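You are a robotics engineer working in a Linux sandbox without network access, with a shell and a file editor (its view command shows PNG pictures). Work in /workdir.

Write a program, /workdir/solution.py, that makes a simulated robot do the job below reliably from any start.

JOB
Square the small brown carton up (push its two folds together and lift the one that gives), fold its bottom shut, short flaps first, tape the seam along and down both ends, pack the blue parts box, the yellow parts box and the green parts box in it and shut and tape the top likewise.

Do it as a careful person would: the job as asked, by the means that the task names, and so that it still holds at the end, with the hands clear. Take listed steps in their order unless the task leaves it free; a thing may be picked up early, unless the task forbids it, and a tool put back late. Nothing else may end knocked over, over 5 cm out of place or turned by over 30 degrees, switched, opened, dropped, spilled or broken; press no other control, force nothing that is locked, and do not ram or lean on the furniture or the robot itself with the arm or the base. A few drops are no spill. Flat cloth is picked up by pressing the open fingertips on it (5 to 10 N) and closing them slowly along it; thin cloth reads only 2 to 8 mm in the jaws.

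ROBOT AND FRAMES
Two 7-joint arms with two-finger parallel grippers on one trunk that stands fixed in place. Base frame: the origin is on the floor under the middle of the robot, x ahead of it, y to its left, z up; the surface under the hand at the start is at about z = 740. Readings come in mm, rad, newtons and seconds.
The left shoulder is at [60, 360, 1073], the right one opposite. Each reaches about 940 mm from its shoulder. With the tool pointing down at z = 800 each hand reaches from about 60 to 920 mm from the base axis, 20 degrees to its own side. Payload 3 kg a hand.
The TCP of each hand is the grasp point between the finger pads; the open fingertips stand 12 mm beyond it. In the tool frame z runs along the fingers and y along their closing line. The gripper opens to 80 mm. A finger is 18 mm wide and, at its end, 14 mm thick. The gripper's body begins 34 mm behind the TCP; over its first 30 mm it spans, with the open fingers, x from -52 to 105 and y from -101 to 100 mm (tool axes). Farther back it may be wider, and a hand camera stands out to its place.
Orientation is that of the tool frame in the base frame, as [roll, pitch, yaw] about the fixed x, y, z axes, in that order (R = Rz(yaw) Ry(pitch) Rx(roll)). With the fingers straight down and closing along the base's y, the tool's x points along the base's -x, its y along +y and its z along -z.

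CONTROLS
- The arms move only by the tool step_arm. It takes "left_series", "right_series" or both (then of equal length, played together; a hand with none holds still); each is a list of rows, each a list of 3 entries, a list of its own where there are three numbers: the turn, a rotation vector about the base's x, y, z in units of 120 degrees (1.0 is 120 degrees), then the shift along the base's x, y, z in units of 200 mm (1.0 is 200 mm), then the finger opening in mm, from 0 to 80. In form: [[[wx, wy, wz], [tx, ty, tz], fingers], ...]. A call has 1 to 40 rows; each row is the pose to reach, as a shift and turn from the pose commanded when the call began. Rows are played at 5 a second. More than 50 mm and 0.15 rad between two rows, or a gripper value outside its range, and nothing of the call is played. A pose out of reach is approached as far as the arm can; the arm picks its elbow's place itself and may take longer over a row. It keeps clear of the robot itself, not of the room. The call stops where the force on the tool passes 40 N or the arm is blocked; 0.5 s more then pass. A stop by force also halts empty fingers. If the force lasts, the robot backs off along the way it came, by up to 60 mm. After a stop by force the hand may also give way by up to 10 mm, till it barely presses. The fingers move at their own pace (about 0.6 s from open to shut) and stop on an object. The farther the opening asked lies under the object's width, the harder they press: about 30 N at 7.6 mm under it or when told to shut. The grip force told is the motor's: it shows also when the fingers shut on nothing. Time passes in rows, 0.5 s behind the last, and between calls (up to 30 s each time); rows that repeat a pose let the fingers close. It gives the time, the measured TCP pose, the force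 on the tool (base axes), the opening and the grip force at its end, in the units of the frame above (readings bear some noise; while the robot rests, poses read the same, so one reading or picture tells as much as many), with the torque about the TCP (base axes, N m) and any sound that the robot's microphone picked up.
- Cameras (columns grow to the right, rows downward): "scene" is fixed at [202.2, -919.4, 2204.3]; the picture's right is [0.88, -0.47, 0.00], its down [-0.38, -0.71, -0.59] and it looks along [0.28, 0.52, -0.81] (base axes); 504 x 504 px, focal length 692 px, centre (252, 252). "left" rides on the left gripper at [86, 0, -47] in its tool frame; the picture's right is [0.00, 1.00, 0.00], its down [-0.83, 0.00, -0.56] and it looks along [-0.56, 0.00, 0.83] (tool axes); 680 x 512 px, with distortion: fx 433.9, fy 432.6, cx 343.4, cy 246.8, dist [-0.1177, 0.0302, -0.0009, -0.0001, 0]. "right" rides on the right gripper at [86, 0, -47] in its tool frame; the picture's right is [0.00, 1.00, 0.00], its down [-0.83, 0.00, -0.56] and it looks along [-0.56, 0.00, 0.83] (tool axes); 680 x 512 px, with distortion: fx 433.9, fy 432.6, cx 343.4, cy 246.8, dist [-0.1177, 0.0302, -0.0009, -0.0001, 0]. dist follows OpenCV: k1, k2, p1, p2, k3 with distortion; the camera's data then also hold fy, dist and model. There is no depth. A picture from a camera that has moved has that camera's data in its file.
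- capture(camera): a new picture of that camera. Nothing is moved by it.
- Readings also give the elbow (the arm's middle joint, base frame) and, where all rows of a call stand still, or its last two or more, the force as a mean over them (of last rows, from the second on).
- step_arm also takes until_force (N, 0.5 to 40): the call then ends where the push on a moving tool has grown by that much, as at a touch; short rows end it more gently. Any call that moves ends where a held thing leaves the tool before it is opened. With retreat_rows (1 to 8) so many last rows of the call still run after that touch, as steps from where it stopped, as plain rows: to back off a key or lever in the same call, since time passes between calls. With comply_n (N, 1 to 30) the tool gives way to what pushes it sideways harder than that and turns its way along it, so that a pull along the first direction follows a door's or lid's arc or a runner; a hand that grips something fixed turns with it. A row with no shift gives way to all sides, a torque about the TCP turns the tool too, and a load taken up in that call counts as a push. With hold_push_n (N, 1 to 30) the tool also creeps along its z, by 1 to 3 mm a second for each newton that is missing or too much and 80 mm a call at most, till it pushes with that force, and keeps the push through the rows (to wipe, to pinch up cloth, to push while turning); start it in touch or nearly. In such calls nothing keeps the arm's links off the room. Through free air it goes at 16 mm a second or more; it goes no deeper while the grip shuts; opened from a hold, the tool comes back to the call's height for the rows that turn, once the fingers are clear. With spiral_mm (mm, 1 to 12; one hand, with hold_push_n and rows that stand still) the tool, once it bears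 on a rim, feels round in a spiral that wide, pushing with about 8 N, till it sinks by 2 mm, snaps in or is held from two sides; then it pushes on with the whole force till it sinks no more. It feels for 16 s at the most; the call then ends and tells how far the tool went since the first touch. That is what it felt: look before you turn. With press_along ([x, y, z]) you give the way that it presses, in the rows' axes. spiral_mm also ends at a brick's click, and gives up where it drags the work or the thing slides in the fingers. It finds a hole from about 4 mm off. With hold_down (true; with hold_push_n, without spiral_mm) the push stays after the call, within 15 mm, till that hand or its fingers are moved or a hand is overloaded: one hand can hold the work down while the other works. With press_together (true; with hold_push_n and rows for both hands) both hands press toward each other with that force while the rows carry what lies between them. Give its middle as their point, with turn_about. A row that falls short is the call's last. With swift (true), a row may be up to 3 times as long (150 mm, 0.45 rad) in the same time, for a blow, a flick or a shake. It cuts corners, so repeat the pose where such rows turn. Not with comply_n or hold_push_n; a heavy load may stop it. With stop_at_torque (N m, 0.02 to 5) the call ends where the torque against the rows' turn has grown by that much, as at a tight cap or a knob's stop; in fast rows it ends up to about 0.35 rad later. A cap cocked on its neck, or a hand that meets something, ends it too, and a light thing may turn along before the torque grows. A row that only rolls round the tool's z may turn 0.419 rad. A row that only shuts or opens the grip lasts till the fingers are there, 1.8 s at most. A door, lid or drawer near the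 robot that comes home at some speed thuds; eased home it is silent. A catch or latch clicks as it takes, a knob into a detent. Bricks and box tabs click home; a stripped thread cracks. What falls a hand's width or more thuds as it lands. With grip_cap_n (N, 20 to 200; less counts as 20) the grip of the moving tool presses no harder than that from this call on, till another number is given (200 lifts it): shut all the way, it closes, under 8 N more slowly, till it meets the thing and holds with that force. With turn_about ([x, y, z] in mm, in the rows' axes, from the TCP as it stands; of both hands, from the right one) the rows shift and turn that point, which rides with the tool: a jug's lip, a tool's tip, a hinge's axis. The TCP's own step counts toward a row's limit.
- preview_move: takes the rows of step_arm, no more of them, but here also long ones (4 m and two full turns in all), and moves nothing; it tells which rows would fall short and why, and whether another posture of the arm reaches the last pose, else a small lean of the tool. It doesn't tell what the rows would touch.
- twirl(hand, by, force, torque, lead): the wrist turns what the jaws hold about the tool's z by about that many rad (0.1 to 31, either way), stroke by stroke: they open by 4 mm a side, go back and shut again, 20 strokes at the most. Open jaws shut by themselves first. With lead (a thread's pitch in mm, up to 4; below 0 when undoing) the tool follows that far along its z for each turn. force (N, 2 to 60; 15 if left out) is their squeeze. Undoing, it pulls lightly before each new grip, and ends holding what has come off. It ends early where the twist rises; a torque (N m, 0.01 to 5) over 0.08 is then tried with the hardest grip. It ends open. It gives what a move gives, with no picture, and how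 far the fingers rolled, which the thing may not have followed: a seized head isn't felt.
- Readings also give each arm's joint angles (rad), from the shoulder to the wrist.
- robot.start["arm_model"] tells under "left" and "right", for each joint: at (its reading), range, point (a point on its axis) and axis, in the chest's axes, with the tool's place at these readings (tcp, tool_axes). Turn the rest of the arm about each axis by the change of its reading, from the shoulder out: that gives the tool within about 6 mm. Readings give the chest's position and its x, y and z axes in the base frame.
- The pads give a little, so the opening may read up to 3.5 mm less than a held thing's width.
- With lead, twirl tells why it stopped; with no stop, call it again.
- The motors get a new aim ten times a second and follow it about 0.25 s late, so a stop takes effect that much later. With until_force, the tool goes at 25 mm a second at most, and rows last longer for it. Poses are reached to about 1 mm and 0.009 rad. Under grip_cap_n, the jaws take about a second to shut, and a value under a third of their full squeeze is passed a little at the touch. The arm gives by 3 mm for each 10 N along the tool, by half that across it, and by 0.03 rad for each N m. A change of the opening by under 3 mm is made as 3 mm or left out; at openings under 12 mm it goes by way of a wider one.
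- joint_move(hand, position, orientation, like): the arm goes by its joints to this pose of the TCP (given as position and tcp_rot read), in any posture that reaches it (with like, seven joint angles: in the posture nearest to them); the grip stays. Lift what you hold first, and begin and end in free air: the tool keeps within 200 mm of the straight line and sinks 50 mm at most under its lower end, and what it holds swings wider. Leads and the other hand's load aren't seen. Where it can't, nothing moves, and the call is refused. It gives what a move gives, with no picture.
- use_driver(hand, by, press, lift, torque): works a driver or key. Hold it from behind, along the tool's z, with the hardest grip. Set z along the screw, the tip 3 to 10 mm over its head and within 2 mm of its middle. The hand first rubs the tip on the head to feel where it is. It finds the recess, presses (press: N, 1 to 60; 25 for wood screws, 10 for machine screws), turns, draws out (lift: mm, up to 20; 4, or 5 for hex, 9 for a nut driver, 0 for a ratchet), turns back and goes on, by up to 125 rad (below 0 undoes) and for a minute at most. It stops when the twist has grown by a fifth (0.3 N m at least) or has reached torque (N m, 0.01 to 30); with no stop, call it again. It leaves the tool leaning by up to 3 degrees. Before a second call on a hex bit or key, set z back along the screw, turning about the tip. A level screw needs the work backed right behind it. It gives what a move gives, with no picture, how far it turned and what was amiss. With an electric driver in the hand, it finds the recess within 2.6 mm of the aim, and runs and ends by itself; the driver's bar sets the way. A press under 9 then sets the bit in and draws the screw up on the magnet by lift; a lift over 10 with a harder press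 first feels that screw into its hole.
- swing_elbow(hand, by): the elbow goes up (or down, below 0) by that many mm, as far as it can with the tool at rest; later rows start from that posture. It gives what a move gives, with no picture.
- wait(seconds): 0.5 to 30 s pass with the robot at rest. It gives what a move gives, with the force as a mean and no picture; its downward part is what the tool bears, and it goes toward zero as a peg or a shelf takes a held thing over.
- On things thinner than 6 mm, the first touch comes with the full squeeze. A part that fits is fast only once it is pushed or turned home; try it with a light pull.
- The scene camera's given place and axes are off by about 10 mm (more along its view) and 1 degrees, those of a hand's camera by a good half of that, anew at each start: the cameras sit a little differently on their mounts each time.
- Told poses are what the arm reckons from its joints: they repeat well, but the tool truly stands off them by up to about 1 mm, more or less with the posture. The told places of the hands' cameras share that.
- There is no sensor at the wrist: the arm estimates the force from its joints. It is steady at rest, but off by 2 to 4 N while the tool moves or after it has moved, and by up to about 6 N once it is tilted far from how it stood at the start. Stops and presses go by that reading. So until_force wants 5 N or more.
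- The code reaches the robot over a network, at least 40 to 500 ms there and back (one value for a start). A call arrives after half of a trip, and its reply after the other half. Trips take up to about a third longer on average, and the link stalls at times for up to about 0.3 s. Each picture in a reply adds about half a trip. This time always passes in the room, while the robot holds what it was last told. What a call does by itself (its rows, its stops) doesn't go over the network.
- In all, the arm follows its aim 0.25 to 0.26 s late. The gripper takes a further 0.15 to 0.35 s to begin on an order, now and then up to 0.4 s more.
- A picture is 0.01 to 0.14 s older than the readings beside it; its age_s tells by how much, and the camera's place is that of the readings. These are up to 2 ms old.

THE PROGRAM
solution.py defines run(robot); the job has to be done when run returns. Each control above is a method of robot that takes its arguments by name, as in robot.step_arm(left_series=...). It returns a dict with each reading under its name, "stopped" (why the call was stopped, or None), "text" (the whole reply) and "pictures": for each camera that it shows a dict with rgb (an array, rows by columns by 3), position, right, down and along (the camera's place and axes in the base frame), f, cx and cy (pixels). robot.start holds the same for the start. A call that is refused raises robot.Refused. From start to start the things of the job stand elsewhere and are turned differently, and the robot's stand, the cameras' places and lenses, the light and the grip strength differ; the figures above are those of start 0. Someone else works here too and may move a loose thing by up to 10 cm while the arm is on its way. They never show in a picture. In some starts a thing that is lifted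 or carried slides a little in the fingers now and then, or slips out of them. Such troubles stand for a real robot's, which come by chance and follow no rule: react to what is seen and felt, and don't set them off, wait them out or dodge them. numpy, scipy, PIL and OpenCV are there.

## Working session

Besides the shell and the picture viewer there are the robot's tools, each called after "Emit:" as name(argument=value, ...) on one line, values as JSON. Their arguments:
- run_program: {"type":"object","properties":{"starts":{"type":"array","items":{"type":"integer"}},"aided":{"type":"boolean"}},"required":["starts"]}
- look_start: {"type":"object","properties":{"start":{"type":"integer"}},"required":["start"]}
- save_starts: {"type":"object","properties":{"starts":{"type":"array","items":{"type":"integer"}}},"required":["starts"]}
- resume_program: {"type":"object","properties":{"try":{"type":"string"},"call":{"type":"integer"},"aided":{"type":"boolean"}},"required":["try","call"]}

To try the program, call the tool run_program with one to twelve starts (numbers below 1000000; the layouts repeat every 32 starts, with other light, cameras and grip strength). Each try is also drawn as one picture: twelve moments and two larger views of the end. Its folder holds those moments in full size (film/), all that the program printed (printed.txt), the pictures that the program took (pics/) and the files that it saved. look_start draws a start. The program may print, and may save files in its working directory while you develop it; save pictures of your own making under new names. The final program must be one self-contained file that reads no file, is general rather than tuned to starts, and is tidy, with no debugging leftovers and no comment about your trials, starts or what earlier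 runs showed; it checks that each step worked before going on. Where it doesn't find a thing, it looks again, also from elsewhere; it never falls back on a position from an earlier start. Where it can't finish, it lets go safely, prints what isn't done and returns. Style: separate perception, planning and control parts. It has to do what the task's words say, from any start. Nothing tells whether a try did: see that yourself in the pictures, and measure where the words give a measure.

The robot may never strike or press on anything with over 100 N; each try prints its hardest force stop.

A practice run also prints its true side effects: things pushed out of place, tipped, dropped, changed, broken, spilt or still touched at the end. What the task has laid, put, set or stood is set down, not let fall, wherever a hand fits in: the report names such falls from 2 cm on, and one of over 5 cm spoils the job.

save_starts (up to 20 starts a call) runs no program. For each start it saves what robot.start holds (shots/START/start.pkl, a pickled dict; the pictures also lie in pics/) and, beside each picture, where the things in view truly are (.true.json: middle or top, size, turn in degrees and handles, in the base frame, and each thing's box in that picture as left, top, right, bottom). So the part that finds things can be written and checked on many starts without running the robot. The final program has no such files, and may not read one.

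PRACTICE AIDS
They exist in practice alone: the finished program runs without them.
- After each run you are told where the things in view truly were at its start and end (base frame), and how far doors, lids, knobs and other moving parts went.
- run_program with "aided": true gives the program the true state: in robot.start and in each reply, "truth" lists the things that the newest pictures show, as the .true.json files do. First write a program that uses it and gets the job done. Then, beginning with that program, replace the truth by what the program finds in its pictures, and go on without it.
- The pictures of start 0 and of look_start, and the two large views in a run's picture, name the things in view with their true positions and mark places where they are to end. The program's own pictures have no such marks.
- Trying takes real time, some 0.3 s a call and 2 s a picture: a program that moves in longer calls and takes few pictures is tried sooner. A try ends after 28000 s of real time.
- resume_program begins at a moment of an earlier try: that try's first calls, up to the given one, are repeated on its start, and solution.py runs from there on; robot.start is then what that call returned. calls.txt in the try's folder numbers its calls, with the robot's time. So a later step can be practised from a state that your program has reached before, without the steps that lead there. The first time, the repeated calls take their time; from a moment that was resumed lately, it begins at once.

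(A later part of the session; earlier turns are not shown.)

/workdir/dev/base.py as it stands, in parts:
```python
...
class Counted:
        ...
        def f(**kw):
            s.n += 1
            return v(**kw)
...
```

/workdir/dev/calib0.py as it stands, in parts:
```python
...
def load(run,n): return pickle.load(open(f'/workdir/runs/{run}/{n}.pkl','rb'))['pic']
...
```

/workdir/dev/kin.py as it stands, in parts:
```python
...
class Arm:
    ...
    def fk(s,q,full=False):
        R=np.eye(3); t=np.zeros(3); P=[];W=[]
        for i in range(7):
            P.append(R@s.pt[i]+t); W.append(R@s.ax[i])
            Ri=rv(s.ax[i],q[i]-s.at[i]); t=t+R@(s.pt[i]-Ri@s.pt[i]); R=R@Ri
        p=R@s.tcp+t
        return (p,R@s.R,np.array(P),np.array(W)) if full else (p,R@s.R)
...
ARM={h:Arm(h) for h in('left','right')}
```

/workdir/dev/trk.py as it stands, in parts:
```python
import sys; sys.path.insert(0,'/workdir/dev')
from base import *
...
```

```bash
mkdir -p /workdir/src && cd /workdir/src && cat > 1_base.py <<'EOF'
"""Square up a flat carton, close and tape its bottom, pack three boxes, close and tape its top.

Lengths are in mm, angles in degrees and forces in N, in the robot's base frame unless noted.
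The parts of this file: geometry, known shapes, control, perception, planning, the job.
"""
import itertools

import cv2
import numpy as np
from scipy.optimize import least_squares
from scipy.spatial.transform import Rotation

# ======================================================================================
# Geometry
# ======================================================================================

X, Y, Z = np.eye(3)
HANDS = ('left', 'right')


def vec(*values):
    return np.array(values, float)


def unit(v):
    return v / np.linalg.norm(v, axis=-1, keepdims=True)


def sin(degrees):
    return np.sin(np.radians(degrees))


def cos(degrees):
    return np.cos(np.radians(degrees))


def wrap(degrees, period=360):
    return (degrees + period / 2) % period - period / 2


def heading(v):
    return np.degrees(np.arctan2(v[1], v[0]))


def turn(rotvec):
    """The rotation matrix of a rotation vector given in degrees."""
    return Rotation.from_rotvec(rotvec, degrees=True).as_matrix()


def rotvec_of(matrix):
    return Rotation.from_matrix(matrix).as_rotvec(degrees=True)


TOOL_DOWN = np.diag([-1.0, 1.0, -1.0])


class Pose:
    """A pose of the TCP. From straight down the tool is spun about the vertical, then swung.

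    The spin is not wrapped, so that it also says which way round the wrist has to go.
    """

    def __init__(self, p, swing=(0, 0), spin=0):
        self.p, self.swing, self.spin = np.array(p, float), np.array(swing, float), float(spin)
        self.R = turn([*self.swing, 0]) @ turn(self.spin * Z) @ TOOL_DOWN

    @classmethod
    def leaning(cls, p, toward, lean, spin):
        """The fingers point `lean` degrees off straight down, toward the heading `toward`."""
        return cls(p, lean * vec(sin(toward), -cos(toward)), spin)

    @classmethod
    def from_matrix(cls, p, R, spin_near):
        z = R[:, 2]
        bare = cls.leaning(p, heading(z), np.degrees(np.arccos(np.clip(-z[2], -1, 1))), 0)
        spin = heading((TOOL_DOWN @ bare.R.T @ R @ TOOL_DOWN)[:, 0])
        return cls(p, bare.swing, spin_near + wrap(spin - spin_near))

    def __add__(self, shift):
        return Pose(self.p + shift, self.swing, self.spin)

    def blend(self, other, share):
        return Pose(self.p + share * (other.p - self.p), self.swing + share * (other.swing - self.swing),
                    self.spin + share * (other.spin - self.spin))

    def points(self, local):
        return self.p + np.asarray(local, float) @ self.R.T


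class Frame:
    """An upright frame: a place and a turn about the vertical."""

    def __init__(self, p, yaw):
        self.p, self.yaw = np.array(p, float), float(yaw)
        self.R = turn(self.yaw * Z)

    def points(self, local):
        return self.p + np.asarray(local, float) @ self.R.T

    def local(self, points):
        return (np.asarray(points, float) - self.p) @ self.R

    def moved(self, shift=(0, 0, 0), yaw=0):
        return Frame(self.points(shift), self.yaw + yaw)

    def pose(self, point, toward=0, lean=0, spin=0, by=(0, 0, 0)):
        """The pose that brings the tool's point `by` to this frame's `point`."""
        pose = Pose.leaning(self.points(point), toward + self.yaw, lean, spin + self.yaw)
        return pose + -pose.R @ np.asarray(by, float)


# ======================================================================================
# Known shapes
# ======================================================================================

TABLE = 740.0

# The carton. Squared, its frame has x across the seam, y along it and z up, with the origin
# between the hinges of the two upper short flaps.
HALF_LENGTH, HALF_WIDTH, WALL_HEIGHT = 122.0, 86.5, 94.0
FLAP, LONG_HINGE, CARD = 85.0, 4.0, 3.3
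RIM_BOTTOM_UP = TABLE + FLAP + LONG_HINGE + WALL_HEIGHT
RIM_UPRIGHT = TABLE + LONG_HINGE + CARD / 2 + WALL_HEIGHT
# Flat or lying, its frame is on the table under the lower wall, with x along the tube.
LEFT_FOLD, RIGHT_FOLD, SHORT_WALL = 120.0, -291.5, 170.0

BOX = vec(110, 52, 40)

# Points of the hand and of the held tape gun, in the tool frame.
TIP = vec(0, 0, 12)
TIP_CAMERA_SIDE, TIP_FAR_SIDE = vec(9, 0, 12), vec(-9, 0, 12)
ROLLER, ROLLER_RADIUS = vec(-190, -33, 0), 12.5
EOF
cat > 2_ctrl.py <<'EOF'


# ======================================================================================
# Control
# ======================================================================================

class Trouble(Exception):
    """A step did not go as it should."""


class Arms:
    """Moves the two hands along poses and keeps the newest readings."""

    def __init__(self, robot):
        self.robot = robot
        self.reading = robot.start
        self.aim = {hand: self.measured(hand, 0) for hand in HANDS}
        self.opening = {hand: 80.0 for hand in HANDS}
        self.sounds = ''

    def measured(self, hand, spin_near=None):
        R = Rotation.from_euler('xyz', self.reading[hand + '_tcp_rot']).as_matrix()
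        spin_near = self.aim[hand].spin if spin_near is None else spin_near
        return Pose.from_matrix(self.reading[hand + '_position'], R, spin_near)

    def force(self, hand):
        return np.array(self.reading[hand + '_contact_force'], float)

    def gap(self, hand):
        return self.reading[hand + '_finger_gap']

    def joints(self, hand):
        return np.array(self.reading[hand + '_joint angles'], float)

    def lag(self, hand):
        """How far what the hand presses on keeps it from its aim."""
        return self.measured(hand).p - self.aim[hand].p

    def move(self, step=45.0, swing=7.5, rest=0, touching=False, **ways):
        """Take each named hand through its way: a list of poses and of finger openings.

        An opening holds from the pose before it on. `step` and `swing` limit a row, `rest`
        adds rows at the end. Unless `touching`, the hands are taken to end in free air.
        """
        options = {key: ways.pop(key) for key in list(ways) if key not in HANDS}
        rows = {hand: self._rows(hand, way, step, swing) for hand, way in ways.items()}
        count = max(map(len, rows.values())) + rest
        rows = {hand: own + own[-1:] * (count - len(own)) for hand, own in rows.items()}
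        for first in range(0, count, 40):
            if self._play({hand: own[first:first + 40] for hand, own in rows.items()}, options):
                return True
        if not touching:
            self.aim.update({hand: self.measured(hand) for hand in rows})
        return False

    def grip(self, hand, opening):
        self.move(**{hand: [opening]}, rest=4, touching=True)
        return self.gap(hand)

    def _rows(self, hand, way, step, swing):
        pose, opening, rows = self.aim[hand], self.opening[hand], []
        for item in way if isinstance(way, list) else [way]:
            if isinstance(item, Pose):
                angle = np.linalg.norm(item.swing - pose.swing), abs(item.spin - pose.spin)
                count = int(np.ceil(max(np.linalg.norm(item.p - pose.p) / step, self._sweep(pose, item) / swing, 1e-6)))
                rows += [(pose.blend(item, (k + 1) / count), opening) for k in range(count)]
                pose = item
            else:
                opening = float(item)
        if not rows or rows[-1][1] != opening:
            rows.append((pose, opening))
        return rows

    @staticmethod
    def _sweep(start, end):
        """The fastest rate of turning on the way from one pose to another, per whole way."""
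        turns = [start.blend(end, share).R for share in np.linspace(0, 1, 7)]
        return 6 * max(np.linalg.norm(rotvec_of(b @ a.T)) for a, b in zip(turns, turns[1:]))

    def _play(self, rows, options):
        """Play one call. True if it ended at a touch that was asked for."""
        series = {hand + '_series': [[(rotvec_of(pose.R @ self.aim[hand].R.T) / 120).tolist(),
                                      ((pose.p - self.aim[hand].p) / 200).tolist(), opening]
                                     for pose, opening in own] for hand, own in rows.items()}
        self.reading = self.robot.step_arm(**series, **options)
        self.sounds += str(self.reading.get('heard') or '')
        short = [key for key in self.reading if 'out of reach' in key]
        halted = self.reading['stopped'] or (short and f'{short[0]}: {self.reading[short[0]]}')
        for hand, own in rows.items():
            pose, self.opening[hand] = own[-1]
            if halted:
                here = self.measured(hand)
                nearest = min([self.aim[hand]] + [row[0] for row in own], key=lambda row: np.linalg.norm(
                    row.p - here.p) + 3 * np.linalg.norm(rotvec_of(row.R @ here.R.T)))
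                pose = self.measured(hand, nearest.spin)
            self.aim[hand] = pose
        if halted and (short or 'until_force' not in options):
            raise Trouble(f'a move was halted ({str(halted)[:160]})')
        return bool(halted)
EOF
cd /workdir; cat > dev/fake.py <<'EOF'
# offline stand-in for the robot: min-norm IK only
import sys,pickle; sys.path.insert(0,'/workdir/dev')
import numpy as np
from scipy.spatial.transform import Rotation as Rot
from kin import ARM
def solve(a,q,p,R):
    lo=a.rg[:,0].copy(); hi=a.rg[:,1]; lo[3]=0.47
    for k in range(25):
        pp,RR,P,W=a.fk(q,True); e=np.r_[(p-pp)/300,Rot.from_matrix(R@RR.T).as_rotvec()]
        if np.linalg.norm(e)<5e-4: break
        J=np.vstack([np.cross(W,pp-P).T/300,W.T]); act=np.ones(7,bool)
        for _ in range(3):
            Ja=J*act; dq=Ja.T@np.linalg.solve(Ja@Ja.T+2e-4*np.eye(6),e)
            bad=((q+dq>hi)|(q+dq<lo))&act
            if not bad.any(): break
            act&=~bad
        q=np.clip(q+dq*min(1,.3/np.abs(dq).max()),lo,hi)
    return q,np.linalg.norm(e[:3])*300,np.linalg.norm(e[3:]),np.minimum(q-lo,hi-q)
class Fake:
    class Refused(Exception): pass
    def __init__(s,start=10):
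        st=pickle.load(open(f'/workdir/shots/{start}/start.pkl','rb')); s.start=st; s.q={h:np.array(st[h+'_joint angles']) for h in ARM}
        s.c={h:(np.array(st[h+'_position']),Rot.from_euler('xyz',st[h+'_tcp_rot']).as_matrix()) for h in ARM}; s.g={h:80. for h in ARM}; s.reset(); s.rows=0; s.calls=0
    def reset(s): s.worst={h:(9,0) for h in ARM}; s.jump={h:0 for h in ARM}; s.fail={h:0 for h in ARM}
    def report(s,tag):
        print(f'{tag:14s}',*[f"{h[0]}: m{s.worst[h][0]:.2f}@j{s.worst[h][1]+1} dq{s.jump[h]:.2f} {'FAIL%.0f'%s.fail[h] if s.fail[h] else ''} {np.round(s.q[h],1).tolist()}" for h in ARM if s.worst[h][0]<9]); s.reset()
    def step_arm(s,**kw):
        s.calls+=1; n=0
        for h in ARM:
            rows=kw.get(h+'_series')
            if not rows: continue
            n=len(rows); assert n<=40
            p0,R0=s.c[h]; pp,Rp=p0,R0
            for w,t,g in rows:
                p=p0+200*np.array(t); R=Rot.from_rotvec(np.radians(120)*np.array(w)).as_matrix()@R0
                assert np.linalg.norm(p-pp)<=50 and Rot.from_matrix(R@Rp.T).magnitude()<=.15,(np.linalg.norm(p-pp),Rot.from_matrix(R@Rp.T).magnitude())
                q,e,an,m=solve(ARM[h],s.q[h],p,R); s.jump[h]=max(s.jump[h],np.abs(q-s.q[h]).max()); s.q[h]=q
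                if m.min()<s.worst[h][0]: s.worst[h]=(m.min(),m.argmin())
                if e>2 or an>.02: s.fail[h]=max(s.fail[h],e+an*300)
                pp,Rp=p,R
            s.c[h]=(p,R); s.g[h]=g
        s.rows+=n+2.5
        r={'stopped':None,'t':s.rows/5}
        for h in ARM: r.update({h+'_position':s.c[h][0],h+'_tcp_rot':Rot.from_matrix(s.c[h][1]).as_euler('xyz'),h+'_contact_force':[0,0,0],h+'_finger_gap':s.g[h],h+'_joint angles':s.q[h]})
        return r
EOF
cat > /tmp/k.py <<'EOF'
exec(open('/workdir/src/1_base.py').read()); exec(open('/workdir/src/2_ctrl.py').read())
import sys; sys.path.insert(0,'/workdir/dev')
from fake import *
P=Pose.leaning((1,2,3),40,70,-130); Q=Pose.from_matrix(P.p,P.R,-100); print(Q.swing,Q.spin,P.swing)
for cx,cy,psi in ((700,-100,0),(680,-160,-15),(660,-210,11),(650,-300,0),(650,-310,11),(650,-246,-11)):
  for spin in (0,-180):
    r=Fake(); a=Arms(r); f=Frame((cx,cy,740),psi); print(cx,cy,psi,spin)
    a.move(left=[f.pose((-20,140,80),spin=-90),f.pose((-20,129,13),spin=-90)]); r.report('stop')
    z=113 if spin==0 else 61
    a.move(left=[f.pose((-20,200,120),spin=-90),f.pose((-130,200,200),-45,45,spin-45),f.pose((-150,140,z),0,88,spin),f.pose((-115,140,z),0,88,spin),f.pose((-55,50,z),0,88,spin)]); r.report('prop')
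    a.move(left=[f.pose((-190,80,z),0,88,spin),f.pose((-190,50,175),0,90,spin),f.pose((-190,50,175),0,90,-90),f.pose((-120,50,175),0,90,-90)]); r.report('pinch')
EOF
python3 /tmp/k.py
```

```text
[ 44.99513268 -53.62311102] -130.0 [ 44.99513268 -53.62311102]
700 -100 0 0
stop           l: m0.78@j2 dq0.10  [0.3, 0.9, 0.2, 1.5, -0.3, 0.7, -0.9]
prop           l: m0.03@j6 dq1.18 FAIL329 [0.7, 1.0, -0.1, 1.5, 0.5, -0.5, -0.2]
pinch          l: m0.03@j6 dq0.30 FAIL452 [0.7, 0.6, -0.1, 2.1, -0.1, -0.5, -0.5]
700 -100 0 -180
stop           l: m0.78@j2 dq0.10  [0.3, 0.9, 0.2, 1.5, -0.3, 0.7, -0.9]
prop           l: m0.04@j6 dq0.47 FAIL376 [0.8, 0.5, -0.3, 2.2, 0.2, -0.5, -3.1]
pinch          l: m0.04@j6 dq0.05 FAIL737 [0.8, 0.5, -0.3, 2.0, 0.2, -0.5, -3.1]
680 -160 -15 0
stop           l: m0.64@j2 dq0.13  [0.4, 1.1, 0.3, 1.2, -0.3, 0.9, -1.1]
prop           l: m0.04@j6 dq0.51 FAIL381 [-0.2, 0.6, 0.8, 2.2, 0.2, -0.5, -0.7]
pinch          l: m0.04@j6 dq0.07 FAIL613 [-0.2, 0.6, 0.8, 2.2, 0.2, -0.5, -0.7]
680 -160 -15 -180
stop           l: m0.64@j2 dq0.13  [0.4, 1.1, 0.3, 1.2, -0.3, 0.9, -1.1]
prop           l: m0.02@j6 dq0.41 FAIL353 [0.3, 0.7, 0.2, 2.0, -0.2, -0.6, -3.2]
pinch          l: m0.02@j6 dq0.30 FAIL689 [0.6, 0.7, -0.0, 1.9, 0.1, -0.6, -3.2]
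660 -210 11 0
stop           l: m0.75@j2 dq0.13  [0.5, 1.0, 0.3, 1.4, -0.3, 0.8, -0.5]
prop           l: m0.01@j2 dq0.53 FAIL7 [1.9, 1.7, -1.3, 1.6, -0.2, 0.5, 2.0]
pinch          l: m0.01@j7 dq0.11  [2.0, 1.4, -1.2, 1.7, -0.8, 0.7, 0.7]
660 -210 11 -180
stop           l: m0.75@j2 dq0.13  [0.5, 1.0, 0.3, 1.4, -0.3, 0.8, -0.5]
prop           l: m0.57@j6 dq0.26  [0.9, 1.1, 0.1, 1.4, -1.9, 1.4, -0.6]
pinch          l: m0.66@j2 dq0.12  [0.9, 0.8, 0.2, 1.7, -1.9, 1.5, 0.9]
650 -300 0 0
stop           l: m0.45@j4 dq0.24  [0.6, 1.2, 0.3, 0.9, -0.3, 1.0, -0.7]
prop           l: m0.02@j2 dq0.88 FAIL41 [1.8, 1.7, -1.4, 1.4, -0.2, 0.4, 1.9]
pinch          l: m0.02@j2 dq0.14 FAIL32 [1.9, 1.5, -1.2, 1.6, -0.8, 0.5, 0.7]
650 -300 0 -180
stop           l: m0.45@j4 dq0.24  [0.6, 1.2, 0.3, 0.9, -0.3, 1.0, -0.7]
prop           l: m0.49@j2 dq0.42  [0.9, 1.2, 0.3, 1.2, -2.2, 1.3, -0.7]
pinch          l: m0.56@j2 dq0.14  [0.8, 0.9, 0.5, 1.6, -2.2, 1.5, 0.8]
650 -310 11 0
stop           l: m0.52@j2 dq0.21  [0.6, 1.2, 0.3, 1.0, -0.3, 1.0, -0.5]
prop           l: m0.00@j2 dq0.34  [1.7, 1.7, -1.3, 1.0, -0.2, 0.8, 1.9]
pinch          l: m0.02@j2 dq0.14  [1.8, 1.4, -1.1, 1.3, -0.6, 0.9, 0.5]
650 -310 11 -180
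stop           l: m0.52@j2 dq0.21  [0.6, 1.2, 0.3, 1.0, -0.3, 1.0, -0.5]
prop           l: m0.28@j2 dq0.33  [1.0, 1.4, 0.1, 0.8, -1.8, 1.4, -0.9]
pinch          l: m0.38@j2 dq0.18  [1.1, 1.1, 0.2, 1.2, -1.8, 1.5, 0.7]
650 -246 -11 0
stop           l: m0.57@j2 dq0.16  [0.5, 1.2, 0.3, 1.1, -0.3, 0.9, -0.9]
prop           l: m0.00@j6 dq0.88 FAIL100 [1.6, 1.7, -1.0, 1.1, 1.9, -0.6, -0.4]
pinch          l: m0.00@j6 dq0.17 FAIL6 [1.8, 1.6, -1.0, 1.5, 1.9, -0.6, -1.9]
650 -246 -11 -180
stop           l: m0.57@j2 dq0.16  [0.5, 1.2, 0.3, 1.1, -0.3, 0.9, -0.9]
prop           l: m0.11@j6 dq0.49 FAIL353 [1.4, 0.7, -0.7, 2.1, 0.2, -0.5, -2.9]
pinch          l: m0.11@j6 dq0.05 FAIL693 [1.4, 0.7, -0.7, 1.9, 0.2, -0.5, -2.9]/workdir/dev/fake.py:17: RuntimeWarning: divide by zero encountered in scalar divide
  q=np.clip(q+dq*min(1,.3/np.abs(dq).max()),lo,hi)
```

```bash
cd /workdir; sed -i 's|\.3/np.abs(dq).max()|.3/(1e-9+np.abs(dq).max())|' dev/fake.py; cat > /tmp/k.py <<'EOF'
exec(open('/workdir/src/1_base.py').read()); exec(open('/workdir/src/2_ctrl.py').read())
import sys; sys.path.insert(0,'/workdir/dev')
from fake import *
S=Frame((670,-210,RIM_BOTTOM_UP),80)
def carry(hold,centre,pitch,yaw):
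    # carton axes standing (x across, y along, z up); lying = pitched back about y
    R=turn(yaw*Z)@turn(-pitch*Y); return Pose.from_matrix(centre+R@hold,R@TOOL_DOWN@turn(90*Z*0)@np.eye(3),0)
for cy,psi in ((-100,0),(-160,-15),(-210,11),(-300,0),(-310,11),(-246,-11)):
    cx=590+47*cos(psi)+120*sin(psi)
    r=Fake(); a=Arms(r); f=Frame((cx,cy,740),psi); print(cx,cy,psi)
    a.move(left=[f.pose((-20,140,80),spin=-90),f.pose((-20,129,13),spin=-90)]); r.report('stop')
    z=61;spin=-180
    a.move(left=[f.pose((-20,200,120),spin=-90),f.pose((-120,200,200),20,50,-130),f.pose((-150,140,z+60),0,85,spin),f.pose((-115,140,z),0,85,spin),f.pose((-55,50,z),0,85,spin)]); r.report('prop')
    a.move(left=[f.pose((-190,80,z),0,88,spin),f.pose((-190,50,175),0,90,spin),f.pose((-190,50,175),0,90,-90),f.pose((-120,50,175),0,90,-90)]); r.report('pinch')
    def hand(c,pitch,yaw):
        R=turn(yaw*Z)@turn(-pitch*Y); return Pose.leaning(c+R@vec(86.5,50,120),yaw,pitch,yaw-90)
    c0=f.points((0,0,88)); print(hand(c0,90,psi).p,a.aim['left'].p)
    c1=vec(650,-190,930)
    a.move(left=[hand(c0+90*Z,90,psi)]+[hand(c0+100*Z+(c1-c0-100*Z)*t,90*(1-t),psi+(80-psi)*t) for t in np.linspace(0,1,12)]); r.report('tumble')
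    a.move(left=[hand(S.p-47*Z,0,80)]); r.report('set')
EOF
python3 /tmp/k.py
```

```text
637.0 -100 0
stop           l: m0.84@j4 dq0.09  [0.3, 0.8, 0.2, 1.8, -0.3, 0.6, -0.9]
prop           l: m0.56@j4 dq0.19  [0.8, 0.8, 0.1, 2.0, -2.2, 1.3, -0.3]
pinch          l: m0.65@j5 dq0.12  [0.8, 0.5, 0.2, 2.2, -2.2, 1.4, 1.2]
[517.  -50.  914.5] [517. -50. 915.]
tumble         l: m0.52@j4 dq0.13  [0.3, 0.6, 0.5, 1.3, -0.3, 1.3, 0.7]
set            l: m0.72@j4 dq0.08  [0.4, 0.8, 0.5, 1.2, -0.3, 1.3, 0.7]
604.3402284232837 -160 -15
stop           l: m0.83@j2 dq0.09  [0.4, 0.9, 0.3, 1.6, -0.3, 0.7, -1.0]
prop           l: m0.30@j5 dq0.23  [0.9, 0.8, 0.0, 2.0, -2.5, 1.2, -0.2]
pinch          l: m0.41@j5 dq0.12  [0.8, 0.5, 0.2, 2.3, -2.4, 1.3, 1.2]
[501.37008152 -80.64542327 914.5       ] [501.37008152 -80.64542327 915.        ]
tumble         l: m0.46@j5 dq0.16  [0.4, 0.6, 0.4, 1.3, -0.3, 1.3, 0.6]
set            l: m0.72@j4 dq0.08  [0.4, 0.8, 0.4, 1.2, -0.3, 1.2, 0.7]
659.0335570672255 -210 11
stop           l: m0.75@j2 dq0.13  [0.5, 1.0, 0.3, 1.4, -0.3, 0.8, -0.5]
prop           l: m0.64@j2 dq0.17  [1.0, 1.1, 0.0, 1.4, -1.8, 1.3, -0.6]
pinch          l: m0.68@j2 dq0.12  [1.1, 0.8, 0.1, 1.7, -1.8, 1.4, 0.9]
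[ 531.69784528 -183.81572027  914.5       ] [ 531.69784528 -183.81572027  915.        ]
tumble         l: m0.05@j4 dq0.95 FAIL6 [1.0, 0.6, -0.4, 1.3, 0.3, 1.3, 0.4]
set            l: m0.72@j4 dq0.08  [1.0, 0.8, -0.4, 1.2, 0.3, 1.2, 0.4]
637.0 -300 0
stop           l: m0.53@j2 dq0.21  [0.6, 1.2, 0.3, 1.0, -0.3, 1.0, -0.7]
prop           l: m0.55@j2 dq0.20  [1.1, 1.2, -0.0, 1.2, -1.9, 1.2, -0.7]
pinch          l: m0.62@j2 dq0.13  [1.1, 0.9, 0.1, 1.6, -1.9, 1.3, 0.9]
[ 517.  -250.   914.5] [ 517. -250.  915.]
tumble         l: m0.10@j4 dq1.14 FAIL20 [1.0, 0.6, -0.4, 1.3, 0.2, 1.3, 0.4]
set            l: m0.73@j4 dq0.08  [0.9, 0.7, -0.4, 1.2, 0.3, 1.2, 0.4]
659.0335570672255 -310 11
stop           l: m0.45@j4 dq0.22  [0.6, 1.2, 0.3, 0.9, -0.3, 1.0, -0.5]
prop           l: m0.29@j2 dq0.34  [1.1, 1.4, -0.0, 0.8, -1.7, 1.3, -0.9]
pinch          l: m0.39@j2 dq0.18  [1.2, 1.1, -0.0, 1.2, -1.7, 1.4, 0.7]
[ 531.69784528 -283.81572027  914.5       ] [ 531.69784528 -283.81572027  915.        ]
tumble         l: m0.04@j4 dq1.26 FAIL40 [0.9, 0.6, -0.3, 1.3, 0.2, 1.3, 0.4]
set            l: m0.73@j4 dq0.08  [0.9, 0.7, -0.3, 1.2, 0.2, 1.2, 0.4]
613.2393981768548 -246 -11
stop           l: m0.68@j2 dq0.13  [0.5, 1.1, 0.3, 1.3, -0.4, 0.8, -0.9]
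prop           l: m0.54@j5 dq0.16  [1.0, 1.0, 0.0, 1.7, -2.2, 1.1, -0.4]
pinch          l: m0.63@j5 dq0.12  [0.9, 0.6, 0.2, 2.0, -2.2, 1.3, 1.1]
[ 504.98458593 -174.02156138  914.5       ] [ 504.98458593 -174.02156138  915.        ]
tumble         l: m0.23@j4 dq0.14  [0.3, 0.6, 0.5, 1.3, -0.3, 1.3, 0.7]
set            l: m0.72@j4 dq0.08  [0.4, 0.8, 0.5, 1.2, -0.4, 1.3, 0.7]
```

```bash
cd /workdir; python3 - <<'EOF'
import pickle,glob
for f in ['runs/004_start0/g_top.pkl','runs/012_start10/g0.pkl','runs/012_start10/g2.pkl','runs/023_start10/st_l.pkl','runs/020_start10/c_l.pkl']:
    d=pickle.load(open(f,'rb')); print(f, {k:(v if k!='rgb' else v.shape) for k,v in d['pic'].items() if k in('age_s','model','rgb')})
    for x in d['truth'] or []:
        if 'gun' in x['name'] or ('023' in f or '020' in f) and 'carton' in x['name']: print('  ',{k:v for k,v in x.items() if k not in('box','shut_open','moves','handles') or 'gun' in x['name']})
EOF
```

```text
runs/004_start0/g_top.pkl {'model': 'radial', 'age_s': 0.027, 'rgb': (512, 680, 3)}
   {'name': 'red tape gun', 'centre': [754.0, -523.0, 769.0], 'size': [307.0, 125.0, 58.0], 'yaw': 5.0, 'tilt': 0, 'foot_top_z': [740.0, 798.0], 'handles': [[662.0, -548.0, 769.0]]}
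runs/012_start10/g0.pkl {'model': 'radial', 'age_s': 0.042, 'rgb': (512, 680, 3)}
   {'name': 'red tape gun', 'centre': [754.0, -523.0, 769.0], 'size': [307.0, 125.0, 58.0], 'yaw': 5.0, 'tilt': 0, 'foot_top_z': [740.0, 798.0], 'handles': [[662.0, -548.0, 769.0]]}
runs/012_start10/g2.pkl {'model': 'radial', 'age_s': 0.043, 'rgb': (512, 680, 3)}
   {'name': 'red tape gun', 'centre': [687.0, -399.0, 920.0], 'size': [307.0, 125.0, 58.0], 'yaw': 5.0, 'tilt': 0, 'foot_top_z': [891.0, 949.0], 'handles': [[596.0, -424.0, 920.0]]}
runs/023_start10/st_l.pkl {'model': 'radial', 'age_s': 0.022, 'rgb': (512, 680, 3)}
   {'name': 'small brown carton', 'centre': [681.0, -116.0, 876.0], 'size': [240.0, 101.0, 4.0], 'yaw': 0.0, 'tilt': 90, 'foot_top_z': [826.0, 927.0]}
   {'name': 'small brown carton inside', 'top': [681.0, -30.0, 921.0], 'size': [228.0, 158.0], 'yaw': 0.0}
   {'name': 'small brown carton back bottom flap', 'centre': [694.0, 57.0, 970.0], 'axis': [1.0, 0.0, 0.0], 'pivot': [694.0, 57.0, 927.0], 'now': -0.1}
   {'name': 'small brown carton left bottom flap', 'centre': [600.0, -32.0, 949.0], 'axis': [0.08, 1.0, 0.0], 'pivot': [566.0, -29.0, 923.0], 'now': 52.8}
   {'name': 'small brown carton right bottom flap', 'centre': [810.0, -30.0, 966.0], 'axis': [-0.08, -1.0, 0.0], 'pivot': [810.0, -30.0, 923.0], 'now': -0.0}
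   {'name': 'small brown carton back wall', 'centre': [694.0, 57.0, 876.0], 'axis': [0.0, 0.0, 1.0], 'pivot': [814.0, 55.0, 876.0], 'now': 94.4}
   {'name': 'small brown carton front bottom flap', 'centre': [681.0, -118.0, 970.0], 'axis': [-1.0, 0.0, 0.0], 'pivot': [681.0, -116.0, 927.0], 'now': -2.2}
   {'name': 'small brown carton right wall', 'centre': [810.0, -30.0, 876.0], 'axis': [0.0, 0.0, 1.0], 'pivot': [801.0, -115.0, 876.0], 'now': 85.6}
   {'name': 'small brown carton left wall', 'centre': [566.0, -29.0, 876.0], 'axis': [0.0, 0.0, 1.0], 'pivot': [574.0, 55.0, 876.0], 'now': 85.6}
   {'name': 'small brown carton back top flap', 'centre': [694.0, 57.0, 783.0], 'axis': [-1.0, 0.0, 0.0], 'pivot': [694.0, 57.0, 826.0], 'now': -0.1}
   {'name': 'small brown carton right top flap', 'centre': [810.0, -30.0, 787.0], 'axis': [0.08, 1.0, 0.0], 'pivot': [810.0, -30.0, 830.0], 'now': -0.0}
   {'name': 'small brown carton left top flap', 'centre': [566.0, -29.0, 787.0], 'axis': [-0.08, -1.0, 0.0], 'pivot': [566.0, -29.0, 830.0], 'now': 0.0}
   {'name': 'small brown carton front top flap', 'centre': [681.0, -116.0, 783.0], 'axis': [1.0, 0.0, 0.0], 'pivot': [681.0, -116.0, 826.0], 'now': 1.2}
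runs/020_start10/c_l.pkl {'model': 'radial', 'age_s': 0.029, 'rgb': (512, 680, 3)}
   {'name': 'small brown carton', 'centre': [756.0, -91.0, 742.0], 'size': [240.0, 101.0, 4.0], 'yaw': -101.0, 'tilt': 0, 'foot_top_z': [740.0, 744.0]}
   {'name': 'small brown carton inside', 'top': [712.0, -82.0, 829.0], 'size': [228.0, 158.0], 'yaw': -101.0}
   {'name': 'small brown carton left bottom flap', 'centre': [701.0, 5.0, 827.0], 'axis': [-0.01, -0.05, 1.0], 'pivot': [733.0, 34.0, 829.0], 'now': 52.9}
   {'name': 'small brown carton front bottom flap', 'centre': [664.0, -73.0, 742.0], 'axis': [0.19, 0.98, 0.0], 'pivot': [706.0, -81.0, 742.0], 'now': -0.1}
   {'name': 'small brown carton back bottom flap', 'centre': [663.0, -81.0, 916.0], 'axis': [-0.19, -0.98, 0.0], 'pivot': [705.0, -89.0, 915.0], 'now': -1.1}
   {'name': 'small brown carton left wall', 'centre': [779.0, 24.0, 829.0], 'axis': [-0.98, 0.19, 0.0], 'pivot': [778.0, 18.0, 914.0], 'now': 87.1}
   {'name': 'small brown carton back wall', 'centre': [755.0, -99.0, 915.0], 'axis': [-0.98, 0.19, 0.0], 'pivot': [731.0, -217.0, 913.0], 'now': 92.9}
   {'name': 'small brown carton right bottom flap', 'centre': [643.0, -197.0, 828.0], 'axis': [0.01, 0.05, -1.0], 'pivot': [686.0, -205.0, 828.0], 'now': -0.0}
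   {'name': 'small brown carton right wall', 'centre': [732.0, -215.0, 829.0], 'axis': [-0.98, 0.19, 0.0], 'pivot': [733.0, -209.0, 744.0], 'now': 87.1}
   {'name': 'small brown carton front top flap', 'centre': [848.0, -109.0, 742.0], 'axis': [-0.19, -0.98, 0.0], 'pivot': [806.0, -101.0, 742.0], 'now': 0.1}
   {'name': 'small brown carton back top flap', 'centre': [847.0, -118.0, 915.0], 'axis': [0.19, 0.98, 0.0], 'pivot': [804.0, -109.0, 915.0], 'now': 0.0}
   {'name': 'small brown carton right top flap', 'centre': [820.0, -232.0, 828.0], 'axis': [-0.01, -0.05, 1.0], 'pivot': [777.0, -224.0, 828.0], 'now': -0.0}
   {'name': 'red tape gun', 'centre': [754.0, -523.0, 769.0], 'size': [307.0, 125.0, 58.0], 'yaw': 5.0, 'tilt': 0, 'foot_top_z': [740.0, 798.0], 'handles': [[662.0, -548.0, 769.0]]}
```

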